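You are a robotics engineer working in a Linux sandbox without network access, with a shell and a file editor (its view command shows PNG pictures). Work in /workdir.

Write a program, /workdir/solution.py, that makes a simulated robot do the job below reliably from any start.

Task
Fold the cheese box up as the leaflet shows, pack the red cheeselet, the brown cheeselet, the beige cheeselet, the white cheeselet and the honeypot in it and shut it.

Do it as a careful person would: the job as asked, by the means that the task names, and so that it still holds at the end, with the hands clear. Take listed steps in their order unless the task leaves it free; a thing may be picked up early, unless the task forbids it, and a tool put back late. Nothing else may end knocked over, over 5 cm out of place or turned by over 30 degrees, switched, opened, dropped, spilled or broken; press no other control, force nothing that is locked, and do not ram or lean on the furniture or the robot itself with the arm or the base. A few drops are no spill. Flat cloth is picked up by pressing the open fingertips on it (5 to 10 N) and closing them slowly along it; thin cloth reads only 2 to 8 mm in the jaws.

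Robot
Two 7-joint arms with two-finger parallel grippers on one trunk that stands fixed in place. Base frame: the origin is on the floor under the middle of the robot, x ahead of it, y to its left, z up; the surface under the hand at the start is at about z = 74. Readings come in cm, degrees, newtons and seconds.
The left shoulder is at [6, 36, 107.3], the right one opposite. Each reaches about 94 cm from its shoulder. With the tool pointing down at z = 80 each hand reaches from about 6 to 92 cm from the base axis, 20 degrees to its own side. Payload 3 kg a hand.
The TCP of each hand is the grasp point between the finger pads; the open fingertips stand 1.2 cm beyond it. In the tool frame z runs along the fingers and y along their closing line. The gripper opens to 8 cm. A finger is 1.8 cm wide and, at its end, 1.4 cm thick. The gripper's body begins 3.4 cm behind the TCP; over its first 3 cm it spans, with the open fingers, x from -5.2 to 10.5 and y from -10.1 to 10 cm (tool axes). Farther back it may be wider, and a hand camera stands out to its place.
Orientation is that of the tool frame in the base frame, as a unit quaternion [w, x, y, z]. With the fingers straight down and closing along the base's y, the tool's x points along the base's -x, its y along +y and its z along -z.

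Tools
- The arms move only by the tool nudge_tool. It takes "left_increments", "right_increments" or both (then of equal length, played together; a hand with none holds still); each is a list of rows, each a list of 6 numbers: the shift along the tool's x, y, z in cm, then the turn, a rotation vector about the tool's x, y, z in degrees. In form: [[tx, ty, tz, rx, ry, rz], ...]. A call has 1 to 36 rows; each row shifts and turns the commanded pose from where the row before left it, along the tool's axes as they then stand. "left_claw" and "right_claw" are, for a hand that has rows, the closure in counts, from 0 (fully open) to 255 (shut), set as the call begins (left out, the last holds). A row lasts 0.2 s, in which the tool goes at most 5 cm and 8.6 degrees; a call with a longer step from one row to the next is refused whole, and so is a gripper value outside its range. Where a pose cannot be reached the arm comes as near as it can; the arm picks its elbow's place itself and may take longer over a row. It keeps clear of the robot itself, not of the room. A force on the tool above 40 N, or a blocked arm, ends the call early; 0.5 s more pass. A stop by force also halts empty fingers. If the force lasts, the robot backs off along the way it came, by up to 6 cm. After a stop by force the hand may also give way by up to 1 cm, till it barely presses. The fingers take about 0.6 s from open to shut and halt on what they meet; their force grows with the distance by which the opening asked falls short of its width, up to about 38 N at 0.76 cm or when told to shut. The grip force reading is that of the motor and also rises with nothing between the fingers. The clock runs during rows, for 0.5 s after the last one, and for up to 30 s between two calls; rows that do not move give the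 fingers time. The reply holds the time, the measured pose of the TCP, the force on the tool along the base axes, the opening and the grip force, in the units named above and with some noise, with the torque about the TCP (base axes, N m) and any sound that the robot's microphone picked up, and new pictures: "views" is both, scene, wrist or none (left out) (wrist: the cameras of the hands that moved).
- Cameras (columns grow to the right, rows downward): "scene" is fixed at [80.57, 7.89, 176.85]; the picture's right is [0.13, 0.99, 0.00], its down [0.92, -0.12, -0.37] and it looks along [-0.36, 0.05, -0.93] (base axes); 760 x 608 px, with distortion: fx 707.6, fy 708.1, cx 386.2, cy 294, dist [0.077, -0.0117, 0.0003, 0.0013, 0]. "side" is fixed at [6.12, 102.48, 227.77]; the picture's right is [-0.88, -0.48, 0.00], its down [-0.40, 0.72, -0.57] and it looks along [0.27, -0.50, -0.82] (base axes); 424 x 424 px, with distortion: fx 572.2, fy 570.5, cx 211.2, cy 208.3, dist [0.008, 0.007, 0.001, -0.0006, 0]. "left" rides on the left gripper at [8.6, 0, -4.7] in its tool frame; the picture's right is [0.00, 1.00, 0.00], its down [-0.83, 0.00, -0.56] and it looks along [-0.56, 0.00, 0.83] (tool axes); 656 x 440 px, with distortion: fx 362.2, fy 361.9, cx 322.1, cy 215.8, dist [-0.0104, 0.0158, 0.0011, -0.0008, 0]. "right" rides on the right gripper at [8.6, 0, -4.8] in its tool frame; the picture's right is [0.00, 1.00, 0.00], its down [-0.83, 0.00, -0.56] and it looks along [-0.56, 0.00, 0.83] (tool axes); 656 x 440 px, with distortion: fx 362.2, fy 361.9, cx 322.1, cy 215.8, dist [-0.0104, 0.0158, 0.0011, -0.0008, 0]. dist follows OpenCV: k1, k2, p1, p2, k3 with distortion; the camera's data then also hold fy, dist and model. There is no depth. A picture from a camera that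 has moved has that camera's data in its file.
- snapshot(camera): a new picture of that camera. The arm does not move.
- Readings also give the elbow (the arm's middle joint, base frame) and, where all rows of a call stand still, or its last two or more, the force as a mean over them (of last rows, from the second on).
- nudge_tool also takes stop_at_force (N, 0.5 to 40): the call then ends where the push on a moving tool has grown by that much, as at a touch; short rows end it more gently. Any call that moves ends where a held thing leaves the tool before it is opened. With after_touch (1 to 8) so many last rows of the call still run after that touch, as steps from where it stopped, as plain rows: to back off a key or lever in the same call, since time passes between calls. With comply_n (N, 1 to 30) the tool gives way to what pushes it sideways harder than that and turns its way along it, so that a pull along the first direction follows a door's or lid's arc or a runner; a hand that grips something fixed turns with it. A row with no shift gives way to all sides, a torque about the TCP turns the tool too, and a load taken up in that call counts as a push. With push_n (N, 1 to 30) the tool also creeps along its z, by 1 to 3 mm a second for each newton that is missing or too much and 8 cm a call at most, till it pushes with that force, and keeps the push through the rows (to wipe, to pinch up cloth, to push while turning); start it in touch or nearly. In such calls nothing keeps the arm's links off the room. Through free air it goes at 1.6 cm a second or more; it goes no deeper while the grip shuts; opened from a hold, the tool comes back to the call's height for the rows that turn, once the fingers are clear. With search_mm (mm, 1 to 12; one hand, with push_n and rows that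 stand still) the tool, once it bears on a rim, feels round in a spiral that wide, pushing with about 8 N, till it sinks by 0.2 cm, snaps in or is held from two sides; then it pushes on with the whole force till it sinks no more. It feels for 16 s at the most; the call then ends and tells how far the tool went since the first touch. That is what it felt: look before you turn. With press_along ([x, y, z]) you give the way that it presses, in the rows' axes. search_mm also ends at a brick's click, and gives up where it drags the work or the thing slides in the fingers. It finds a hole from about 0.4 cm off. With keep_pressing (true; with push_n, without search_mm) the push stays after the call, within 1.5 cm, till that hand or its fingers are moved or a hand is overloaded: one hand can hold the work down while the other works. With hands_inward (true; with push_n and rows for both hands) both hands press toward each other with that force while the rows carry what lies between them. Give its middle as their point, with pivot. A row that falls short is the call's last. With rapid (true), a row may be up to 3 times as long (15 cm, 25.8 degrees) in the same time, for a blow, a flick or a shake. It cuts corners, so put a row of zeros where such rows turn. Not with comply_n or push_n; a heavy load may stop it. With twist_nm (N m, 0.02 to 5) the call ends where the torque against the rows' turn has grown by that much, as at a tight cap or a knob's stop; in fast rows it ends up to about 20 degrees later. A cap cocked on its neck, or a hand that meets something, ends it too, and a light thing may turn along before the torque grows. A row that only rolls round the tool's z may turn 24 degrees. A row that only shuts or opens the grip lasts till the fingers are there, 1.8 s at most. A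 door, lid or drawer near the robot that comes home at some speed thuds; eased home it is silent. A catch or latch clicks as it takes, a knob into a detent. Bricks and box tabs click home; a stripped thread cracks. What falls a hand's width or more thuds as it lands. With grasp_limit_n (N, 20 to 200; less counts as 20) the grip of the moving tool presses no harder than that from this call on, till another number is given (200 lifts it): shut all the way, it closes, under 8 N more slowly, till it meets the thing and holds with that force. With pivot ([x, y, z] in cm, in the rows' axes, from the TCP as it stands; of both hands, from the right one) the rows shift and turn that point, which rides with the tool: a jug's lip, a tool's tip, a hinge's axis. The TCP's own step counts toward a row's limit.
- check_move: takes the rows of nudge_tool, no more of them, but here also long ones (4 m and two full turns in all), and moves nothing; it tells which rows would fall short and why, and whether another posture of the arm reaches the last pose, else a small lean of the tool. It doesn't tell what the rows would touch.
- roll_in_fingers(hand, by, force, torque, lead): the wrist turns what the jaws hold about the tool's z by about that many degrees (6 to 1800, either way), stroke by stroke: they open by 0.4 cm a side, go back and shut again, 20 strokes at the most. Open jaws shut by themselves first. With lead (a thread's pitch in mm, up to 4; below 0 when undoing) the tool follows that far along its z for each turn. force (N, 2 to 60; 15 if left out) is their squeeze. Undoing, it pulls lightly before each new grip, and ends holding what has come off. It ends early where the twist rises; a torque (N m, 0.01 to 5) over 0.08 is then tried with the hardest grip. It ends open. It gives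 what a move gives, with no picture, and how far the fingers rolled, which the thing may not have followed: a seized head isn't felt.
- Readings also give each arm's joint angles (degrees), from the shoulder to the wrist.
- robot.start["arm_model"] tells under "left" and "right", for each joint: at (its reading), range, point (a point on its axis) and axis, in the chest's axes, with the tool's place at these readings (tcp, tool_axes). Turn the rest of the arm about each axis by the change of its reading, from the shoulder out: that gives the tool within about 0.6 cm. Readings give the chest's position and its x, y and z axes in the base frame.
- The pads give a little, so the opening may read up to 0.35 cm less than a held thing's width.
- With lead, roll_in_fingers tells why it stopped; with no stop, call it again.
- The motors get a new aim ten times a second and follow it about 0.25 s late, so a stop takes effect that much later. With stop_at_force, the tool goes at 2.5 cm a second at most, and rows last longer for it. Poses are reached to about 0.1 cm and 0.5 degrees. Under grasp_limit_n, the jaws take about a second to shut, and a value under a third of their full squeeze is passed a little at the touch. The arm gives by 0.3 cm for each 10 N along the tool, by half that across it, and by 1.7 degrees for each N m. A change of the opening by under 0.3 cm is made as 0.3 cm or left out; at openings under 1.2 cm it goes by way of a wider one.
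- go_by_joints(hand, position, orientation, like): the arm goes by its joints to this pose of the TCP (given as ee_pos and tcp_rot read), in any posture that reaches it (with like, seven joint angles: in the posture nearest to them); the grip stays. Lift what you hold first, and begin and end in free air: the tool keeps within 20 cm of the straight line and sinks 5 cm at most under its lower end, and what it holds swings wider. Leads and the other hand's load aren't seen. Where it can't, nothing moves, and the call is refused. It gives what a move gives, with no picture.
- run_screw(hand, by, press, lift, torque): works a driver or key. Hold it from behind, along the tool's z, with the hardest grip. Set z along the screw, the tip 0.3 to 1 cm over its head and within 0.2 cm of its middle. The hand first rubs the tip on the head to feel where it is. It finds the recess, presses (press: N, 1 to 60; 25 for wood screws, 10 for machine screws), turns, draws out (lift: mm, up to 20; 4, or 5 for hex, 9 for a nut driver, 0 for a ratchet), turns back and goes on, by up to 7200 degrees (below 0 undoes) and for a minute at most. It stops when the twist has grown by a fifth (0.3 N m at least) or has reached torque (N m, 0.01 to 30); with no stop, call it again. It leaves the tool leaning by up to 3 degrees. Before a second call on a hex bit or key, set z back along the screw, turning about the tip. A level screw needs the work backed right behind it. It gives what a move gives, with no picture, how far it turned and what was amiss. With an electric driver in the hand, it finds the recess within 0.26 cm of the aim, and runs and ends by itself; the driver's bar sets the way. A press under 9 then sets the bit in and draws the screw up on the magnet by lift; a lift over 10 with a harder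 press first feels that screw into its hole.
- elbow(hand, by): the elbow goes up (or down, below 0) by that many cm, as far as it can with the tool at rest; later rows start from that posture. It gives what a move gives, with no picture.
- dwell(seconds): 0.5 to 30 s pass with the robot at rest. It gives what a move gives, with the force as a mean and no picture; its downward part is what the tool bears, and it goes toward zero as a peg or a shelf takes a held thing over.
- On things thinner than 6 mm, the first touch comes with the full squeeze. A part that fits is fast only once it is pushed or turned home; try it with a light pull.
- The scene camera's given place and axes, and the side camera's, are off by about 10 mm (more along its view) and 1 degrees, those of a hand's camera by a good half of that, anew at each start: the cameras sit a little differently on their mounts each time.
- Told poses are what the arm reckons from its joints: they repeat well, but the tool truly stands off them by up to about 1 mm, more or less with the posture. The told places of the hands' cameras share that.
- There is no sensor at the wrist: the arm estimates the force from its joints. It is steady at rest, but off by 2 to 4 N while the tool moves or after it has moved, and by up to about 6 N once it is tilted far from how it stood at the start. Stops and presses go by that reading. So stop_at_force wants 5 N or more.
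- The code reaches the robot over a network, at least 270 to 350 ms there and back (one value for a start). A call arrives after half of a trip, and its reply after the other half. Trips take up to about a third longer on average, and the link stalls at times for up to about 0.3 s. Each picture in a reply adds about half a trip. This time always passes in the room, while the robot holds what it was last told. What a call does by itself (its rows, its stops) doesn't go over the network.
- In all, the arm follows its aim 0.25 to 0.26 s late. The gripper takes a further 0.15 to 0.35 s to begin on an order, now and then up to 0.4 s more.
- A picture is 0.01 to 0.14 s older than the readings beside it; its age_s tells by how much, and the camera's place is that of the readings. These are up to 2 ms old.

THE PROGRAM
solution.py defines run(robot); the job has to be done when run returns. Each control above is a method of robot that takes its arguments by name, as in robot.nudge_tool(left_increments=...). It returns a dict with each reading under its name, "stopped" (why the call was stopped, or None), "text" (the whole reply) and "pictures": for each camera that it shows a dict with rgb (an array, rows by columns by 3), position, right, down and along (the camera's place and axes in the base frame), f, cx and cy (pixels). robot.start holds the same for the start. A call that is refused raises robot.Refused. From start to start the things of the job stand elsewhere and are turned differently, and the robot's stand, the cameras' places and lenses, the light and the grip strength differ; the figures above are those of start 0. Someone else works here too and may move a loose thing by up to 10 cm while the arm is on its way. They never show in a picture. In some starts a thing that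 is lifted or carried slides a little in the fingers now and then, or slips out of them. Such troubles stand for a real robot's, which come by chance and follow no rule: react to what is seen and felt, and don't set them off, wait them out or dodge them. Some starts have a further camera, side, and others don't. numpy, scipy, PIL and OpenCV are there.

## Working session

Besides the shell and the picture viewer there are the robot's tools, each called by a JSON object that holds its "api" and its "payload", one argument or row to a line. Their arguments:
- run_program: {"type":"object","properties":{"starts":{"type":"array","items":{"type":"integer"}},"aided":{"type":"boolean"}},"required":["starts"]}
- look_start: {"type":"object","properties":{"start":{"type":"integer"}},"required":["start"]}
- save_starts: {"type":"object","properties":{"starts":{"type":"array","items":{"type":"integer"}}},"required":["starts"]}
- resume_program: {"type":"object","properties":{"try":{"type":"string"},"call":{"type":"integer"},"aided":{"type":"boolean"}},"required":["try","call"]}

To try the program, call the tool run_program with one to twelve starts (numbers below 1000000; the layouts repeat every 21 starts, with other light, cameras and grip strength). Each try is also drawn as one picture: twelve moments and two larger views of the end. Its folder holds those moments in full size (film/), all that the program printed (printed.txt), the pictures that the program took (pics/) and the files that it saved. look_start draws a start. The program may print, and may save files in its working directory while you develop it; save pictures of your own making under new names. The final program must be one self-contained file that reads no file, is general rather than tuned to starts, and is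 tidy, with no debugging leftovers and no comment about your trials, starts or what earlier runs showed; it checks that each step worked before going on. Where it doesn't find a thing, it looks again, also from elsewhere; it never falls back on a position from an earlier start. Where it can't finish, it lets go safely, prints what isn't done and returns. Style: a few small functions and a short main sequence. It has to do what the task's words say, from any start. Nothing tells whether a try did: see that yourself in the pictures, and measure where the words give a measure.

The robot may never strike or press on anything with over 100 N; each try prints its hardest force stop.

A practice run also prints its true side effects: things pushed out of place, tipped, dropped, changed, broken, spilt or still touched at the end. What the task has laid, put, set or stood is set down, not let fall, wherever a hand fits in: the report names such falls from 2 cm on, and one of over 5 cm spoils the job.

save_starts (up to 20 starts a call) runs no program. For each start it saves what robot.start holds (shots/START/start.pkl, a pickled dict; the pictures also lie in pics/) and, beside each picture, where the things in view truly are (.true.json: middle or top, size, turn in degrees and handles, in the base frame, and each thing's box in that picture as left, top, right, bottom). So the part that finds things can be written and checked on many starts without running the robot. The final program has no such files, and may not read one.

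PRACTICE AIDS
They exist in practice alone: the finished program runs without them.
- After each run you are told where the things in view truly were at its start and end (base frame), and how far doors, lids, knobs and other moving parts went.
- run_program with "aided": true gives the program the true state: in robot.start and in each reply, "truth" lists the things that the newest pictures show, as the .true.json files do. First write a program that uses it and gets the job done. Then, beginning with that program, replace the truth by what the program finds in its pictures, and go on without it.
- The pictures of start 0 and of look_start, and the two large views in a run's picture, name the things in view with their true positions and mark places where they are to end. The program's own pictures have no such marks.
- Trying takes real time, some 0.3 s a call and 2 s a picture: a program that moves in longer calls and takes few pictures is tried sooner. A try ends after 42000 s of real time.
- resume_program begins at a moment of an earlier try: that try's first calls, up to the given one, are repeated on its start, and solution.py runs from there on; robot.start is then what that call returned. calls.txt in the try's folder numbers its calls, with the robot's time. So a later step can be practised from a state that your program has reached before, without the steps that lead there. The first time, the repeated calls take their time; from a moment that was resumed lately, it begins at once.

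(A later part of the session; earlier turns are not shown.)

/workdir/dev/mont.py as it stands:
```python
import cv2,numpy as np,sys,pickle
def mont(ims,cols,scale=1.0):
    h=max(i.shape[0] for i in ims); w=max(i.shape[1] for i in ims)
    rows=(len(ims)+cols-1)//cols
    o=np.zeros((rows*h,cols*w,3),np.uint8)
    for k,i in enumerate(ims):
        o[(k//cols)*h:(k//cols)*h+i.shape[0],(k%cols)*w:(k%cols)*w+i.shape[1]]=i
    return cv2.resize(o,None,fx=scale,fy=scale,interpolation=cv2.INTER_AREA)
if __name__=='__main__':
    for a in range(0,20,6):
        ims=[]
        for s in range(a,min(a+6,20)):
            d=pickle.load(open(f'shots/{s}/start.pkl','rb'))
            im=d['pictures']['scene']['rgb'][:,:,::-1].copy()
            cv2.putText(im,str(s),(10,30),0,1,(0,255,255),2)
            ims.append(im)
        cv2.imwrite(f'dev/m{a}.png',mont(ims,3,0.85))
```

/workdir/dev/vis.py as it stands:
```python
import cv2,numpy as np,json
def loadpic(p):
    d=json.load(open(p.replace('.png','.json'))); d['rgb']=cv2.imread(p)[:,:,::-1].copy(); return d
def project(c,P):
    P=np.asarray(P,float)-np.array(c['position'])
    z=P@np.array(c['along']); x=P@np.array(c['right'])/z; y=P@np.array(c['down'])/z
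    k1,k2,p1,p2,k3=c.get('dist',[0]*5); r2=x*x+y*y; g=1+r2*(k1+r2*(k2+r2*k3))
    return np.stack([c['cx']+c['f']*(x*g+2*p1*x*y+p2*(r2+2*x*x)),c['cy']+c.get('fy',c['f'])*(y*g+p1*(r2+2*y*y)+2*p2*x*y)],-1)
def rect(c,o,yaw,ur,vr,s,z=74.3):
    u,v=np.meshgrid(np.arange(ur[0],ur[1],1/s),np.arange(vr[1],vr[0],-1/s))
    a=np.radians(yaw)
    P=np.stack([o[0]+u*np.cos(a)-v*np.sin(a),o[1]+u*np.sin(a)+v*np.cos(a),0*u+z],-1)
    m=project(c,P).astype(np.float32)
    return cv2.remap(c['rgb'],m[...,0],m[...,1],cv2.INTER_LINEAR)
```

```bash
cd /workdir && cat dev/aid.py; cat dev/x.py; echo ------; cat dev/q; echo -----; cat dev/l; echo ----; cat dev/pp; echo ----; cat dev/t7.py; echo
```

```text
# ---- development wrapper (not part of the final program) ----
import pickle, re, time as _time
np.set_printoptions(precision=2, suppress=True, linewidth=200)
LOG = open('log.txt', 'w', buffering=1)
def log(*a): LOG.write(' '.join(map(str, a)) + '\n')
FR = [ROOM]
LAST = [None]
SHOTS = []
def odd(r): return [l for l in r['text'].split('\n') if not l.startswith(('time','left_','right_','chest','stops so far','left joints','right joints','stopped','STOP','taken','truth','picture')) and l.strip() and 'pics/' not in l and not (r['stopped'] and r['stopped'][:30] in l)] or ''
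_play = Hand.play
def play(self, rows, gap=None, **o):
    aim = self.aim
    ok = _play(self, rows, gap, **o)
    fr = FR[0]; ax = fr.axes
    log('#%d t%.0f' % (self.robot.n, self.reply['time']), self.name[0].upper(), len(rows), 'tip', fr.local(self.tip()), 'err', (self.pose[0]-aim[0])@ax, 'r%.1f' % np.degrees(Rotation.from_matrix(self.pose[1].T@aim[1]).magnitude()), 'F', (self.force@ax).round(1), 'g%.2f/%.0f' % (self.gap, self.reply[self.name+'_grasp_force']), 'q', np.array(self.reply[self.name+'_joint angles']).round().astype(int), 'oF', (np.array(self.reply[self.other.name+'_ft_force'])@ax).round(1), ('STOP '+self.reply['stopped'][:110] if self.reply['stopped'] else ''), odd(self.reply))
    return ok
Hand.play = play
_BOXES = [(-3,3,-10.1,10.1,-10.5,-3.4),(-5.2,10.5,-2.6,2.6,-9,-3.4),(-5.5,5.5,-5.5,5.5,-25,-10.5)]
_P = np.array([[x,y,z] for c in _BOXES for x in np.linspace(c[0],c[1],5) for y in np.linspace(c[2],c[3],7) for z in np.linspace(c[4],c[5],4)])
def _clearance(a, b):
    best = 99
    for (p1,r1),(p2,r2) in ((a,b),(b,a)):
        Q = (_P@r1.T+p1-p2)@r2
        for c in _BOXES:
            lo, hi = np.array(c[0::2]), np.array(c[1::2])
            best = min(best, np.linalg.norm(np.maximum(0, np.maximum(lo-Q, Q-hi)), axis=1).min())
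    return best
_rows = Hand.rows
def rows(self, poses, step):
    other = self.other.pose; prev = self.aim; m = 99
    for q in poses:
        if min(np.linalg.norm(q[0]-other[0]), np.linalg.norm(prev[0]-other[0])) < 35:
            n = int(np.linalg.norm(q[0]-prev[0])/2.5)+1
            m = min([m]+[_clearance((prev[0]+(q[0]-prev[0])*(i+1)/n, q[1]), other) for i in range(n)])
        prev = q
    if m < 1.5: log('RES CLEARANCE %.1f' % m, self.name, FR[0].local(poses[-1][0]))
    return _rows(self, poses, step)
Hand.rows = rows
TRUTH = {}
class Counted:
    def __init__(self, r, n=0): self.r, self.n, self.start, self.Refused, self.tag = r, n, r.start, r.Refused, ''
    def __getattr__(self, k):
        f = getattr(self.r, k)
        def g(*a, **o):
            self.n += 1
            r = f(*a, **o)
            if k == 'snapshot':
                for t in r.get('truth', []): TRUTH[t['name']] = t
                SHOTS.append(dict(n=self.n, tag=self.tag, camera=o['camera'], truth=r.get('truth'), reply={k: v for k, v in r.items() if k not in ('pictures', 'truth')}))
                pickle.dump(SHOTS, open('shots.pkl', 'wb'))
            if k != 'nudge_tool' and k != 'check_move' and (odd(r) or r['stopped']): log('#%d' % self.n, k, r['stopped'], str(odd(r))[:200])
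            return r
        return g
_view = Bench.view
def view(self, hand):
    v = _view(self, hand); SHOTS[-1].update(tool=hand.pose, gap=hand.gap, mount=hand.mount.copy()); pickle.dump(SHOTS, open('shots.pkl', 'wb')); return v
Bench.view = view
def errors(bench):
    b, t = bench.box, TRUTH.get('cheese box')
    if t: log('RES box', np.array([b.x, b.y, b.yaw]), 'err', np.array([b.x-t['centre'][0], b.y-t['centre'][1], (b.yaw-t['yaw']+180) % 360-180]), ' '.join('%s%s' % (n[:3], (p-TRUTH[n]['centre'][:2]).round(1)) for n, p in bench.items.items() if n in TRUTH))
def tname(key, hand):
    if isinstance(key, str): return 'cheese box ' + dict(front='front wall', top='wall top', inner='inner wall', back='back wall', lid='lid', flap='lid flap')[key]
    lr = 'right' if key[1] * hand > 0 else 'left'
    return 'cheese box %s %s' % (lr, dict(side='side', wing='lid wing', ear=('back' if key[-1] > 0 else 'front') + ' ear')[key[0]])
def short(k): return k[:2].upper() if isinstance(k, str) else k[0][0] + ''.join('+' if x > 0 else '-' for x in k[1:])
def true_box(hand, old):
    t = TRUTH['cheese box']
    return Box(*t['centre'][:2], t['yaw'], hand, {k: TRUTH[tname(k, hand)]['now'] if k != 'base' and tname(k, hand) in TRUTH else old.angle[k] for k in PANELS})
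STATES = {}
USE_TRUTH = [True]
_look = Bench.look
_follow = follow
def follow(*a):
    r = _follow(*a)
    if r[1] < 0.8: log('RES quality %.2f' % r[1])
    return r
def look(self, hinges=()):
    self.robot.tag = (self.robot.n, dict(hinges))
    before = (self.box.x, self.box.y, self.box.yaw, self.box.hand, self.box.angle)
    for n in [n for n in TRUTH if n.startswith('cheese box ')]: del TRUTH[n]
    if USE_TRUTH[0]:
        views = self.views = [self.view(h) for h in self.hands]
        t = true_box(self.box.hand, self.box)
        self.box, good = fit(t, views, reaches=(4, 2.5))
        if misplacement(self.box, t) > 0.4: log('RES fit off', misplacement(self.box, t)); self.box = t
        self.items.update({n: np.array(TRUTH[n]['centre'][:2]) for n in ITEMS if n in TRUTH})
    else:
        _look(self, hinges)
    b = self.box
    if 'cheese box' in TRUTH:
        t = true_box(b.hand, b)
        log('RES look #%d t%.0f' % (self.robot.n, max(h.reply['time'] for h in self.hands)), np.array([b.x, b.y, b.yaw]).round(1), 'err', np.array([b.x-t.x, b.y-t.y, (b.yaw-t.yaw+180) % 360-180]).round(1), 'tilt%s' % TRUTH['cheese box']['tilt'] if TRUTH['cheese box']['tilt'] else '',
            ' '.join('%s%s%.0f%s' % (short(k), '=' if k != 'base' and tname(k, b.hand) in TRUTH else '~', t.angle[k], '(%+.0f)' % (b.angle[k]-t.angle[k]) if abs(b.angle[k]-t.angle[k]) > 2 else '') for k in PANELS if abs(t.angle[k]-before[4][k]) > 2 or abs(b.angle[k]-t.angle[k]) > 4 or k in hinges),
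            ' '.join('%s%s' % (n[:3], (p-TRUTH[n]['centre'][:2]).round(1)) for n, p in self.items.items() if n in TRUTH and np.linalg.norm(p-TRUTH[n]['centre'][:2]) > 1))
    else:
        log('RES look #%d t%.0f' % (self.robot.n, max(h.reply['time'] for h in self.hands)), np.array([b.x, b.y, b.yaw]).round(1), ' '.join('%s=%.0f' % (short(k), b.angle[k]) for k in PANELS if abs(b.angle[k]-before[4][k]) > 2 or k in hinges))
    FR[0] = b
    for s in SHOTS[-2:]: s['before'] = before
    pickle.dump(SHOTS, open('shots.pkl', 'wb'))
    STATES[self.robot.n] = dict(box=(b.x, b.y, b.yaw, b.hand, b.angle), goal=(self.goal.x, self.goal.y, self.goal.yaw, self.goal.hand), items=dict(self.items), mounts=[h.mount for h in self.hands])
    STATES['table'] = self.table.__dict__
    pickle.dump(STATES, open('states.pkl', 'wb'))
Bench.look = look
_print = print
def print(*a): _print(*a); log('RES PRINT', *a)
EXPECT = dict(start_side=lambda s: {('side', s): 19.5}, raise_side=lambda s, g, w: {('side', s): 86 if w else 62, ('ear', s, 1): -13 if w else 0}, turn_ear=lambda s, e, g=140, *a: {('ear', s, e): 75 if g == 140 else 97},
              start_front=lambda: {'front': 26}, roll_front=lambda: {'front': 90, 'top': 87, 'inner': 92, ('side', 1): 89, ('side', -1): 89, ('ear', 1, -1): 90, ('ear', -1, -1): 90},
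              start_wing=lambda s: {('wing', s): 22}, raise_wing=lambda s, g, w: {('wing', s): 88 if w else 62}, pinch_ear=lambda s: {('ear', s, 1): 47}, raise_back=lambda: {'back': 34}, bend_flap=lambda: {'flap': 51},
              shut_lid=lambda: dict(back=88, lid=87, flap=90), press_lid=lambda: dict(back=90, lid=90))
def _named(f):
    def g(*a, **o):
        log('RES >', f.__name__, *[x for x in a[1:] if isinstance(x, (int, str))]); f(*a, **o)
        if USE_TRUTH[0] and f.__name__ in EXPECT: a[0].box = a[0].box.changed(angle=EXPECT[f.__name__](*a[1:]))
    g.__name__ = f.__name__
    return g
for _n in 'latch_again pinch_ear set_aside push_blank start_side raise_side turn_ear start_front roll_front start_wing raise_wing raise_back bend_flap pack shut_lid press_lid'.split(): globals()[_n] = _named(globals()[_n])
_run = run
RESUME = None
def run(robot):
    robot = Counted(robot, RESUME['n'] if RESUME else 0); robot.tag = 'survey'
    if RESUME:
        def survey(self):
            self.box, self.goal, self.items = Box(*RESUME['box']), Box(*RESUME['goal']), RESUME['items']
            for h, m in zip(self.hands, RESUME['mounts']): h.mount = m
            self.table = Table.__new__(Table); self.table.__dict__ = RESUME['table']
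            self.rear, self.front = self.hands[::self.box.hand]; FR[0] = self.box
            for h in self.hands: h.set_home(self.goal.x)
            self.views = [self.view(h) for h in self.hands]
        Bench.survey = survey
        if max(RESUME['box'][4].values()) > 10: globals()['lay_out'] = lambda bench: None
        if RESUME['box'][4]['inner'] > 60 and RESUME['box'][4]['ear', 1, 1] > 80: globals()['fold_tray'] = lambda bench: None
        if RESUME['box'][4]['lid'] > 20: globals()['fold_lid'] = globals()['fill'] = lambda bench: None
    try: _run(robot)
    except Exception:
        import traceback
        for l in traceback.format_exc().split('\n')[-12:]:
            if l.strip(' ~^'): log('RES CRASH', l[:160])
    log('RES END call', robot.n)
def TR(bench, hand, tag, keys=None):
    r = bench.robot.r.snapshot(camera=hand.name); bench.robot.n += 1
    T = {t['name']: t for t in r['truth']}; b = T.get('cheese box', {})
    SHOTS.append(dict(n=bench.robot.n, tag='TR', camera=hand.name, truth=r['truth']))
    log('RES T', tag, 'tip', FR[0].local(hand.tip()), 'F', (hand.force @ FR[0].axes).round(0), 'box', FR[0].local(b['centre']).round(1) if b else '', ' '.join('%s=%.0f' % (short(k), T[tname(k, bench.box.hand)]['now']) for k in PANELS if k != 'base' and tname(k, bench.box.hand) in T and abs(T[tname(k, bench.box.hand)]['now']) > 1.5))
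def TL(bench, tag, cam=None):
    r = bench.robot.r.snapshot(camera=cam or bench.front.name); bench.robot.n += 1
    T = {t['name'][11:]: t for t in r['truth']}; b = T.get('', {})
    SHOTS.append(dict(n=bench.robot.n, tag='TR', camera=cam or bench.front.name, truth=r['truth'])); pickle.dump(SHOTS, open('shots.pkl', 'wb'))
    g = lambda k: '%s%.0f' % (k[:2] + k.split()[-1][:2], T[k]['now']) if k in T else ''
    fr = Frame(*b['centre'][:2], b['yaw'], bench.box.hand) if b else FR[0]
    wall = 'flapmid%s' % fr.local(T['lid flap']['centre'])[1:].round(1) if 'lid flap' in T else ''
    log('RES T', bench.robot.n, tag, 'box', FR[0].local(b['centre'])[:2].round(1) if b else '', b.get('tilt') or '', wall, *[g(k) for k in ('back wall', 'lid', 'lid flap')],
        'rF', (bench.rear.force @ fr.axes).round(0), 'fF', (bench.front.force @ fr.axes).round(0))
def fold_tray(bench): pass
def fold_lid(bench): pass
def fill(bench): pass
TOP = 106
def shut(bench):
    lower_lid(bench)
    box, front, rear = bench.box, bench.front, bench.rear
    pads = lambda point: box.tool(point + 2.5 * ray(20), -U, -ray(110))
    def on_flap(slope, flap, along=2.5):
        return lid_end(86, slope) + along * ray(slope + flap) + CARD / 2 * ray(slope + flap - 90)
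    start = on_flap(163, 47) - 0.2 * V
    front.move(pads(start - 11 * V + 4 * UP), gap=5)
    front.move(pads(start + 2.5 * UP), pads(start), step=0.5)
    TL(bench, 'placed')
    rear.shift(box.axes @ (4 * V + 1.5 * UP), step=1)
    rear.move(edge_pose(box, 12 * V + 10 * UP, 80), edge_pose(box, 11.5 * V + 3.5 * UP, 90))
    TL(bench, 'behind')
    rear.move(edge_pose(box, 9.6 * V + 3.5 * UP, 90), step=0.4)
    TL(bench, 'backed')
    for slope, flap in ((163, 70), (162, 90), (162, TOP), (167, TOP), (170, TOP)):
        front.move(pads(on_flap(slope, flap)), step=0.18)
        TL(bench, (slope, flap))
    front.shift(box.axes @ (-1.5 * V), step=0.3)
    TL(bench, 'out')
    front.move(box.tool([0, -7.8, 5.9], -U), step=0.2)
    TL(bench, 'level')
    front.feel(-1.6 * UP, force=10)
    TL(bench, 'down')
    front.shift(1.5 * UP, step=0.3)
    rear.shift(box.axes @ (3 * V))
    bench.go_home(); TL(bench, 'end')
    front.wait(30); TL(bench, 'later')
------
#!/bin/bash
# dev/q run [width]: compact result: only troubles and hinge results
for d in /workdir/runs/$1*; do echo "== $(basename $d)"; grep -E "^RES|limit|out of reach" $d/log.txt | grep -v CLEARANCE | sed -E 's/^RES //; s/  +/ /g; s/\[ /[/g; s/ q \[[^]]*\]//; s/ err \[[^]]*\]//; s/ t[0-9]+ / /; s/ cheeselet//g; s/STOP stopped in row ([0-9]+) \((.)[^:]*: the force on the tool pas.*/LIMIT \2/; s/ oF \[[^]]*\]//; s/ r[0-9.]+ F/ F/' | tr '\n' '@' | sed -E 's/@look//g; s/@> /; /g' | tr '@' '\n' | cut -c1-${2:-3000}; done
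-----
#!/bin/bash
# dev/l run first last [width]: the moves between two calls
awk -v a=$2 -v b=$3 '/^#/{n=substr($1,2)+0; if(n>=a&&n<=b)print}' /workdir/runs/$1*/log.txt | sed -E 's/  +/ /g; s/\[ /[/g; s/ \]/]/g; s/ q \[[^]]*\]//; s/STOP stopped in row ([0-9]+)[^:]*: the force on the tool changed.*/TOUCH\1/; s/STOP stopped in row ([0-9]+)[^:]*: the force on the tool pas.*/LIMIT\1/; s/ tip//' | cut -c1-${4:-130}
----
#!/usr/bin/env python3
# dev/pp cols scale run n [n...] [run n...]: the pictures of these calls (n-1 and n for a look)
import sys; sys.path.insert(0,'/workdir/dev')
from data import *
ims=[]
for a in sys.argv[3:]:
    if 'start' in a: run=glob.glob('/workdir/runs/'+a)[0]; S=shots(run); continue
    for s in S:
        if s['n']==int(a.rstrip('x')) or (s['n']==int(a.rstrip('x'))-1 and a[-1]!='x'):
            im=cv2.imread(s['file']); cv2.putText(im,'%s %d'%(run.split('/')[-1],s['n']),(5,20),0,0.6,(0,255,255),2); ims.append(im)
cv2.imwrite('/workdir/dev/v.png',mont(ims,int(sys.argv[1]),float(sys.argv[2])))
----
exec(open('dev/t1.py').read().split("if __name__")[0])
import types,os
ims=[]
for run,(td,b,it) in pickle.load(open('dev/maps.pkl','rb')).items():
    tb=Table.__new__(Table); tb.__dict__=td
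    B=types.SimpleNamespace(table=tb,box=Box(*b),items=it,hands=[H('left'),H('right')]); choose_place(B)
    im=cv2.resize(np.uint8(np.clip(tb.room,0,10)*15+(tb.margin>0)*60),None,fx=4,fy=4,interpolation=0); im=cv2.cvtColor(im,cv2.COLOR_GRAY2BGR)
    px=lambda p:np.int32((np.array(p)[...,1::-1]-[-90,12])*4)
    def dr(b,c):
        for n in PANELS: cv2.polylines(im,[px(b.corners(n)[:len(PANELS[n][1])])],True,c,1)
    dr(B.box,(0,0,255)); dr(B.goal,(0,255,0))
    for k in range(14):
        m=misplacement(B.box,B.goal)
        if m<1.3: break
        try: h,c,p,o,path=plan_push(B)
        except Failed: break
        B.box=Box(path[-1].x,path[-1].y,path[-1].yaw,B.box.hand)
    dr(B.box,(255,0,0))
    for s in (1,-1): cv2.circle(im,tuple(px([6,36*s])),77*4,(0,255,255),1)
    for p in it.values(): cv2.circle(im,tuple(px(p)),10,(255,0,255),1)
    cv2.putText(im,run[9:]+' edge %.0f far %.0f'%(tb.edge,tb.far),(5,20),0,0.6,(0,255,255),2)
    ims.append(im)
cv2.imwrite('dev/v.png',mont(ims,2,0.9))

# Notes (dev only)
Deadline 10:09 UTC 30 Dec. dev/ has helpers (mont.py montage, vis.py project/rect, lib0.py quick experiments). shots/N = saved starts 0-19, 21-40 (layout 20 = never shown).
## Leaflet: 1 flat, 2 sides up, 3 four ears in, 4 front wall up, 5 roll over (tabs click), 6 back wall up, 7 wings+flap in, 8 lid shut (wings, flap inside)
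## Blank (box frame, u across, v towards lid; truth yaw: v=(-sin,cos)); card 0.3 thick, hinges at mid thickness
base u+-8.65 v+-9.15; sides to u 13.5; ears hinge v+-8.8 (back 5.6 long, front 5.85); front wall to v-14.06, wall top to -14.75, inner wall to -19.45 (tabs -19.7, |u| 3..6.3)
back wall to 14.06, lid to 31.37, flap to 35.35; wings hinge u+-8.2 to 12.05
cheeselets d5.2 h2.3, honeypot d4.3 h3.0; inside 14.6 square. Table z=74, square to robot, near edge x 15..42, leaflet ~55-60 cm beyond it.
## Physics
TCP z at touch: table +1.25, card +1.49. Crease: rest ~ 0.6*(max-13deg); 0.43 Ncm/deg for 17 cm crease.
```

```bash
cd /workdir && cat dev/t5.py; cat dev/data.py; ls runs | tail -30; ls shots | tr '\n' ' '; nproc
```

```text
exec(open('dev/t1.py').read().split("if __name__")[0])
import types,os
if not os.path.exists('dev/maps.pkl'):
    M={}
    for run in sorted(glob.glob('runs/06[67]_*')):
        hs,vs,T=load(run); b=find_blank(vs); b,g=fit(b,vs,calibrate=True,reaches=(14,7,3.5,2.5)); it,best=find_items(vs)
        print(run[5:],' '.join('%s %.2f %s'%(n[:3],best[n][0],(it[n]-T[n]['centre'][:2]).round(1)) if n in it else n+' MISSING' for n in ITEMS))
        M[run]=(Table(vs,b,it).__dict__,(b.x,b.y,b.yaw),it)
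    pickle.dump(M,open('dev/maps.pkl','wb'))
for run,(td,b,it) in pickle.load(open('dev/maps.pkl','rb')).items():
    tb=Table.__new__(Table); tb.__dict__=td
    B=types.SimpleNamespace(table=tb,box=Box(*b),items=it,hands=[H('left'),H('right')]); choose_place(B)
    out=[];t=time.time()
    for k in range(14):
        m=misplacement(B.box,B.goal)
        if m<1.3: break
        try: h,c,p,o,path=plan_push(B)
        except Failed: out.append('STUCK'); break
        out.append('%.0f%s(%.0f,%.0f)'%(m,h.name[0],*p[:2])); B.box=Box(path[-1].x,path[-1].y,path[-1].yaw,B.box.hand)
    print(run[9:],*out,'%.1f'%m,'%.1fs'%((time.time()-t)/k))
import sys,glob,pickle,json,cv2,numpy as np
sys.path.insert(0,'/workdir/dev')
from vis import loadpic
from mont import mont
def shots(run):
    S=pickle.load(open(run+'/shots.pkl','rb'))
    fs=[f for f in sorted(glob.glob(run+'/pics/*.png'),key=lambda f:int(f.split('/')[-1].split('_')[0])) if not f.split('/')[-1].startswith('000')]
    fs=fs[len(fs)-len(S):] if len(fs)>len(S) else fs
    for s,f in zip(S,fs):
        assert s['camera'] in f,(s['camera'],f)
        s['file']=f
    return S[:len(fs)]
def pic(s): return loadpic(s['file'])
068_start2
069_start15
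069_start17
070_start15
070_start17
071_start15
071_start17
072_start17
073_start17
074_start0
074_start17
074_start19
075_start15
076_start0
076_start17
076_start19
076_start3
076_start4
076_start5
077_start3
078_start3
079_start3
080_start3
081_start22
081_start23
081_start29
081_start33
081_start36
081_start37
081_start39
0 1 10 11 12 13 14 15 16 17 18 19 2 21 22 23 24 25 26 27 28 29 3 30 31 32 33 34 35 36 37 38 39 4 40 5 6 7 8 9 2
```

```bash
cd /workdir && dev/q 081_start22 400 | head -30; dev/l 081_start22 1 110 150 | tail -70
```

```text
== 081_start22
> set_aside white
PRINT To push the blank to its place: the fingers missed the white. #28 [73.4 0.5 168.7] ; set_aside white #46 [73.5 0.6 168.7] ; set_aside honeypot #64 [73.4 0.5 168.7] ; set_aside red #82 [73.4 0.5 168.7] ; push_blank #94 [70. 1.8 149.4] ; push_blank #105 [63.2 7.3 138.8] ; set_aside honeypot #123 [63.3 7.3 138.8] ; push_blank #134 [56.2 -1. 149.3] ; push_blank #146 [48.6 1.1 171.1] ; push_blank
#151 R 17 tip [-15.47 11.08 -0.15] F [-4.8 0.6 -0.7] g0.00/0 LIMIT r
PRINT To push the blank to its place: the right hand fell short (stopped in row 8 (right hand): the force on the tool passed its limit at 44 N (the readings are from after the stop); the commanded pose is now the measured one). #159 [48.6 1.2 171.2] ; push_blank
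#164 R 17 tip [-15.67 11.04 -0.02] F [-0.7 0. -0.8] g0.09/0 LIMIT r
PRINT To push the blank to its place: the right hand fell short (stopped in row 9 (right hand): the force on the tool passed its limit at 47 N (the readings are from after the stop); the commanded pose is now the measured one). #172 [48.6 1.1 171.2] ; push_blank
#177 R 17 tip [-15.46 11.06 -0.18] F [-5.8 1.4 -3.1] g0.00/0 LIMIT r
PRINT To push the blank to its place: the right hand fell short (stopped in row 8 (right hand): the force on the tool passed its limit at 44 N (the readings are from after the stop); the commanded pose is now the measured one). #185 [48.6 1.1 171.1] ; push_blank
#190 R 17 tip [-15.47 11.05 -0.12] F [-5.2 1.7 0.4] g0.00/0 LIMIT r
PRINT To push the blank to its place: the right hand fell short (stopped in row 8 (right hand): the force on the tool passed its limit at 43 N (the readings are from after the stop); the commanded pose is now the measured one). #198 [48.6 1.2 171.1] ; push_blank
#203 R 17 tip [-15.69 11.03 -0.09] F [-1.3 -0.9 -1.5] g0.09/0 LIMIT r
PRINT To push the blank to its place: the right hand fell short (stopped in row 8 (right hand): the force on the tool passed its limit at 43 N (the readings are from after the stop); the commanded pose is now the measured one). #211 [48.6 1.2 171.1] ; push_blank
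#216 R 17 tip [-15.77 11.09 -0.05] F [-2.6 -0.3 -2.4] g0.22/0 LIMIT r
PRINT To push the blank to its place: the right hand fell short (stopped in row 8 (right hand): the force on the tool passed its limit at 44 N (the readings are from after the stop); the commanded pose is now the measured one). #224 [48.6 1.2 171.1] ; push_blank
#229 R 17 tip [-15.51 11.04 -0.22] F [-4.1 -0.4 -2.9] g0.00/0 LIMIT r
PRINT To push the blank to its place: the right hand fell short (stopped in row 8 (right hand): the force on the tool passed its limit at 45 N (the readings are from after the stop); the commanded pose is now the measured one). #237 [48.6 1.1 171.1] ; push_blank
#242 R 17 tip [-15.84 11.18 -0.11] F [-5.5 1.5 -2.2] g0.68/0 LIMIT r
PRINT To push the blank to its place: the right hand fell short (stopped in row 9 (right hand): the force on the tool passed its limit at 49 N (the readings are from after the stop); the commanded pose is now the measured one). #250 [48.7 1.2 171.2] ; push_blank
#255 R 17 tip [-15.5 11.03 -0.17] F [-1.8 -0.1 -0.9] g0.00/29 LIMIT r
PRINT To push the blank to its place: the right hand fell short (stopped in row 8 (right hand): the force on the tool passed its limit at 47 N (the readings are from after the stop); the commanded pose is now the measured one). #263 [48.7 1.2 171.2] ; push_blank
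#268 R 17 tip [-15.82 11.08 -0.24] F [-1. -0.9 -0.1] g0.14/0 LIMIT r
PRINT To push the blank to its place: the right hand fell short (stopped in row 8 (right hand): the force on the tool passed its limit at 47 N (the readings are from after the stop); the commanded pose is now the measured one). #276 [48.7 1.2 171.2] ; push_blank
#281 R 17 tip [-15.88 11.05 -0.25] F [-3.6 -0.7 -1.2] g0.22/0 LIMIT r
PRINT To push the blank to its place: the right hand fell short (stopped in row 8 (right hand): the force on the tool passed its limit at 44 N (the readings are from after the stop); the commanded pose is now the measured one). #289 [48.7 1.2 171.2] ; push_blank
#294 R 17 tip [-15.93 11.14 -0.21] F [-2.7 -0.6 -2.3] g0.51/0 LIMIT r
PRINT To push the blank to its place: the right hand fell short (stopped in row 8 (right hand): the force on the tool passed its limit at 44 N (the readings are from after the stop); the commanded pose is now the measured one). #302 [48.7 1.2 171.2] ; push_blank
#307 R 17 tip [-15.49 11.06 -0.27] F [-2.9 1.2 -0.5] g0.00/29 LIMIT r
PRINT To push the blank to its place: the right hand fell short (stopped in row 8 (right hand): the force on the tool passed its limit at 47 N (the readings are from after the stop); the commanded pose is now the measured one). #315 [48.7 1.2 171.2] ; push_blank
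#320 R 17 tip [-15.58 11.09 -0.18] F [-3.6 0.1 -0.5] g0.00/0 LIMIT r
#18 t45 R 2 [47.93 -11.31 4.52] err [0.03 0.03 0.02] r0.2 F [-0.2 0.1 -0.8] g8.01/0 oF [-0.2 0. 0.9] 
#19 t47 R 8 [47.9 -11.34 0.98] err [0. -0. -0.02] r0.1 F [0.7 0.2 -1.8] g8.01/0 oF [-0.6 0.3 1.4] 
#20 t51 R 1 [47.9 -11.34 0.99] err [0. -0. -0.01] r0.2 F [0.7 0.2 -1.9] g0.00/22 oF [0. 0.3 1.5] 
#21 t53 R 1 [47.9 -11.34 0.99] err [0. -0. -0.01] r0.2 F [0.7 0.2 -1.8] g1.50/0 oF [-0.2 0.3 1.5] 
#22 t55 R 6 [47.95 -11.34 5.98] err [0.05 -0. -0.02] r0.2 F [-1.2 0.4 -1.2] g1.50/0 oF [-0.4 0.6 0.8] 
#23 t56 R 1 [47.94 -11.38 6.92] err [0.04 -0.04 -0.08] r0.1 F [0.6 0.6 -1.1] g1.50/0 oF [0.2 0.2 0.2] 
#24 t57 R 4 [48. -11.43 23.96] err [0.1 -0.09 -0.04] r0.2 F [0.6 0. -2.3] g1.50/0 oF [-0.5 1. -0.1] 
#25 t60 R 6 [52.05 -33.14 29.91] err [0.04 -0.14 -0.09] r0.4 F [-0.3 1.3 -1.1] g7.97/0 oF [0.1 1.1 -0.5] 
#29 t71 R 7 [-21.91 9.18 21.96] err [0.06 -0.04 -0.04] r0.2 F [-0.6 -0.6 -1.] g7.97/0 oF [-0.5 -0.5 0.1] 
#30 t72 R 3 [-21.99 9.22 12.] err [-0.02 -0.01 0.] r0.5 F [-1.1 -0.3 -1.5] g7.97/0 oF [0. -0.4 0.5] 
#32 t74 R 2 [-22.01 9.24 4.47] err [-0.12 0.03 -0.03] r0.4 F [-1.5 -1.3 -1.5] g7.97/0 oF [0.2 -0.1 -0.3] 
#33 t76 R 8 [-21.87 9.28 0.93] err [0.02 0.07 -0.07] r0.4 F [-1.1 -0.3 -1.1] g7.97/0 oF [0.5 -0.5 0.] 
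#34 t79 R 1 [-21.87 9.29 0.95] err [0.02 0.08 -0.05] r0.4 F [-0.9 -0.3 -1.1] g5.03/17 oF [0.5 -0.4 -0.1] 
#35 t80 R 3 [-21.87 9.31 4.92] err [0.02 0.1 -0.08] r0.4 F [0.1 0.1 -2.9] g5.03/18 oF [0.4 -0.8 0.1] 
#36 t84 R 16 [-6.04 44.69 4.92] err [-0.19 0.14 -0.08] r0.4 F [-0.8 0.2 -1.5] g5.03/18 oF [-1.2 -0.2 -0.2] 
#37 t86 R 3 [-6.09 44.66 2.43] err [-0.23 0.11 -0.07] r0.4 F [-0.3 -0.4 0.2] g5.03/18 oF [-1.4 -0.4 -0.4] 
#38 t89 R 11 [-6.1 44.67 0.92] err [-0.24 0.12 0.02] r0.4 F [1.1 -1.2 1.] g5.03/18 oF [-1.5 -0.3 -0.3] 
#39 t91 R 1 [-6.09 44.66 0.72] err [-0.23 0.11 -0.18] r0.4 F [0.6 -1.2 -0.8] g5.93/0 oF [-1.5 -0.6 -0.3] 
#40 t92 R 4 [-6.07 44.62 3.74] err [-0.21 0.07 -0.16] r0.4 F [0.8 -0.3 -1.] g5.93/0 oF [-0.7 -0.6 -0.1] 
#41 t94 R 1 [-6.09 44.68 6.88] err [-0.24 0.13 -0.12] r0.4 F [0.7 0.5 -1.7] g5.93/0 oF [-0. 0.3 -0.2] 
#42 t95 R 4 [-6.05 44.63 23.82] err [-0.2 0.08 -0.18] r0.4 F [0.2 0.2 -2.7] g5.93/0 oF [-1.2 -0.4 0.2] 
#43 t97 R 3 [-14.53 37.18 29.91] err [-0.05 0.08 -0.09] r0.5 F [-1.1 -0.3 -1.5] g8.01/0 oF [-0.6 -0.8 -0.1] 
#47 t106 R 3 [-15.72 41.98 21.94] err [0.05 0.04 -0.06] r0.2 F [-0.5 -0.1 -1.4] g8.01/0 oF [-0.3 0.1 -0.3] 
#48 t108 R 3 [-15.77 41.82 12.11] err [-0. -0.11 0.11] r0.5 F [-0.9 0.2 -1.5] g8.01/0 oF [0.2 -0.2 -0.7] 
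#50 t110 R 2 [-15.54 41.74 4.61] err [-0.02 -0.18 0.11] r0.5 F [-0.4 0.1 -0.2] g8.01/0 oF [-1.3 -1.5 -0.4] 
#51 t112 R 8 [-15.47 41.83 1.07] err [0.05 -0.09 0.07] r0.5 F [1. 0.3 -1.8] g8.01/0 oF [-1.3 -1.6 -0.8] 
#52 t115 R 1 [-15.49 41.82 1.07] err [0.04 -0.1 0.07] r0.5 F [1.1 0.3 -1.7] g4.18/18 oF [-1.5 -1.2 -0.7] 
#53 t117 R 3 [-15.54 41.84 5.06] err [-0.02 -0.08 0.06] r0.5 F [-0.4 0.8 -2.8] g4.18/18 oF [-0.3 -0.9 -0.2] 
#54 t118 R 2 [-15.88 45.43 5.] err [-0.01 -0.09 0.] r0.5 F [0.7 -1.3 -2.4] g4.18/18 oF [-0.4 -0.6 -0.6] 
#55 t120 R 3 [-15.9 45.39 2.59] err [-0.03 -0.13 0.09] r0.5 F [-0.9 0.6 -2.2] g4.18/18 oF [-0.7 -0.3 -0.8] 
#56 t123 R 11 [-15.85 45.43 1.06] err [0.02 -0.09 0.16] r0.5 F [-3. 0.7 3.7] g4.18/18 oF [-1.2 -0.9 0.5] 
#57 t124 R 1 [-15.87 45.42 0.86] err [0. -0.1 -0.04] r0.5 F [-1.1 0. 0.2] g4.98/0 oF [-0.9 -0.7 0.4] 
#58 t126 R 4 [-15.88 45.44 3.87] err [-0.01 -0.08 -0.03] r0.5 F [-1.5 -0.1 -2.1] g4.98/0 oF [-0.1 -1. 0.6] 
#59 t127 R 1 [-15.82 45.45 6.98] err [0.05 -0.07 -0.02] r0.5 F [-0.6 -0.9 -2.3] g4.98/0 oF [-0.4 -1.3 -0.2] 
#60 t128 R 4 [-15.93 45.54 23.98] err [-0.06 0.02 -0.02] r0.6 F [-1. -0.7 -1.5] g4.98/0 oF [-0.2 -0.4 -0.6] 
#61 t130 R 3 [-14.51 37.01 30.05] err [-0.02 -0.08 0.05] r0.5 F [0.1 1.4 -2.3] g7.97/0 oF [-1.1 -0.9 -0.3] 
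#65 t139 L 4 [-19.58 -15.48 21.95] err [-0.03 -0.05 -0.05] r0.4 F [0. -0.4 0.3] g8.01/0 oF [-0.9 -0.4 -0.7] 
#66 t140 L 3 [-19.54 -15.31 12.03] err [0. 0.11 0.03] r0.1 F [0.6 -1.2 1.1] g8.01/0 oF [-0.2 -0.3 -2.2] 
#68 t142 L 2 [-19.52 -15.06 4.55] err [0.02 0.11 0.05] r0.3 F [0.8 -0.1 -0.3] g8.01/0 oF [0.1 -0.7 -0.6] 
#69 t145 L 8 [-19.49 -15.08 0.95] err [0.05 0.09 -0.05] r0.3 F [-0.7 -0.3 0.] g8.01/0 oF [0.3 -1.1 -0.8] 
#70 t147 L 1 [-19.48 -15.08 0.97] err [0.06 0.09 -0.03] r0.3 F [-0.3 -0.5 -0.1] g5.02/18 oF [0.4 -1.2 -0.9] 
#71 t149 L 3 [-19.47 -15.09 5.04] err [0.07 0.08 0.04] r0.3 F [-1. -0.1 -0.5] g5.02/18 oF [-0.1 -0.9 -1.1] 
#72 t151 L 8 [-23.14 -32.41 4.97] err [0.12 0.12 -0.03] r0.3 F [1.4 -1. -0.1] g5.02/18 oF [-0.5 -0.8 -0.8] 
#73 t153 L 3 [-23.19 -32.51 2.47] err [0.06 0.02 -0.03] r0.3 F [0.5 -0.7 -0.9] g5.02/17 oF [-0.7 -0.6 -0.9] 
#74 t156 L 11 [-23.12 -32.48 0.96] err [0.14 0.05 0.06] r0.3 F [-0.7 -1.4 2.8] g5.02/18 oF [-0.4 -0.7 -1.6] 
#75 t158 L 1 [-23.12 -32.47 0.96] err [0.14 0.06 0.06] r0.3 F [-0.1 -0.7 -1.1] g5.92/0 oF [-0.5 -0.7 -1.6] 
#76 t160 L 4 [-23.19 -32.48 3.75] err [0.07 0.05 -0.15] r0.2 F [0.6 -0.8 -0.5] g5.92/0 oF [-0. -1.1 -1.5] 
#77 t161 L 1 [-23.19 -32.47 6.89] err [0.07 0.06 -0.11] r0.2 F [-0.8 -1.5 0.] g5.92/0 oF [-1.1 -1.7 -1.] 
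#78 t162 L 4 [-23.25 -32.53 23.86] err [0.01 -0. -0.14] r0.3 F [-1.3 -1.3 -0.1] g5.92/0 oF [0.5 -0.8 -3.1] 
#79 t164 L 2 [-27.36 -27.76 29.9] err [0.02 -0.13 -0.1] r0.5 F [1. -0.3 0.] g8.01/0 oF [0.3 0.9 -2.9] 
#83 t174 R 9 [14.58 27.63 7.03] err [0.06 0.13 0.03] r0.4 F [-1.4 0.1 -0.7] g0.00/29 oF [0.6 -1. 0.6] 
#84 t176 R 2 [14.52 27.42 0.88] err [-0.02 -0.08 -0.12] r0.4 F [-0.4 0.6 0.2] g0.00/29 oF [0.1 -1.5 0.5] 
#85 t177 R 4 [14.54 27.45 0.35] err [-0. -0.05 -0.07] r0.4 F [0.2 1.1 -0.2] g0.00/30 oF [0.1 -1.5 0.3] 
#86 t181 R 16 [14.54 27.43 -0.04] err [0. -0.07 0.34] r0.4 F [-1.1 1. 0.] g0.00/29 oF [0.1 -1. 0.3] TOUCH13
#88 t191 R 41 [0.91 30.31 0.33] err [-0.02 -0.01 0.01] r0.3 F [-0.6 0.8 -2.9] g0.00/29 oF [-0.5 -0.2 0.7] 
#89 t192 R 2 [0.87 30.24 7.02] err [-0.06 -0.09 0.02] r0.4 F [-0.6 0.4 -1.1] g0.00/30 oF [-0.3 -0.6 0.] 
#90 t194 R 4 [0.9 30.32 24.] err [-0.03 -0.01 0.] r0.3 F [0.1 0.1 -2.8] g0.00/29 oF [0.5 -0.3 -0.1] 
#91 t195 R 4 [-14.52 36.85 30.02] err [-0.06 -0.23 0.02] r0.4 F [-0.1 0.1 -0.7] g8.01/0 oF [-1.3 -1.2 0.2] 
#95 t206 R 9 [15.81 10.87 7.05] err [0.01 -0.13 0.05] r0.2 F [-0.6 0.4 -1.3] g0.00/29 oF [-0.3 -0.4 -0.5] 
#96 t207 R 2 [15.72 11. 0.98] err [-0.07 0. -0.02] r0.2 F [-0.7 0.5 -0.4] g0.00/30 oF [-0.4 -0.3 1.4] 
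#97 t209 R 5 [15.75 11.03 0.36] err [-0.04 0.03 0.04] r0.2 F [0.1 0.8 -0.6] g0.00/29 oF [0.1 -0.5 0.7] 
#98 t212 R 16 [15.76 11.03 -0.02] err [-0.04 0.02 0.46] r0.2 F [-1. -0.2 -1.] g0.00/29 oF [-0.2 -0.3 1.] TOUCH14
#99 t219 R 29 [4.66 12.43 0.3] err [0.03 0.06 -0.04] r0.3 F [0.2 -2. -1.5] g0.00/30 oF [-0. -0.7 0.9] 
#100 t220 R 2 [4.61 12.46 6.98] err [-0.02 0.08 -0.02] r0.3 F [1.2 -0.5 -2.8] g0.00/30 oF [-0.6 -0.9 1.5] 
#101 t222 R 4 [4.62 12.45 24.02] err [-0.02 0.08 0.02] r0.3 F [-0.1 0.1 -2.] g0.00/30 oF [-0. -1. -0.3] 
#102 t224 R 7 [2.24 39.19 29.87] err [-0.02 0.09 -0.13] r0.5 F [-0.3 -0.2 -1.2] g8.01/0 oF [-0.6 -1.4 0.5] 
#106 t234 R 3 [20.96 45.66 22.01] err [-0.04 0.05 0.01] r0.2 F [-0.6 0.2 -0.6] g8.01/0 oF [-1.2 0.4 0.] 
#107 t236 R 3 [21.03 45.61 11.97] err [0.02 -0.01 -0.03] r0.3 F [-0. 0.1 -1.1] g8.01/0 oF [-0.4 -0.2 -1.1] 
#109 t238 R 2 [21.05 45.69 4.49] err [-0.05 -0.03 -0.01] r0.4 F [-0.9 -1.1 -0.1] g8.01/0 oF [-1. -0.5 -0.4] 
#110 t240 R 8 [21.15 45.73 0.93] err [0.06 0.01 -0.07] r0.3 F [-0.1 -0.3 -0.9] g8.01/0 oF [-0.7 -0.3 -0.5] 
```

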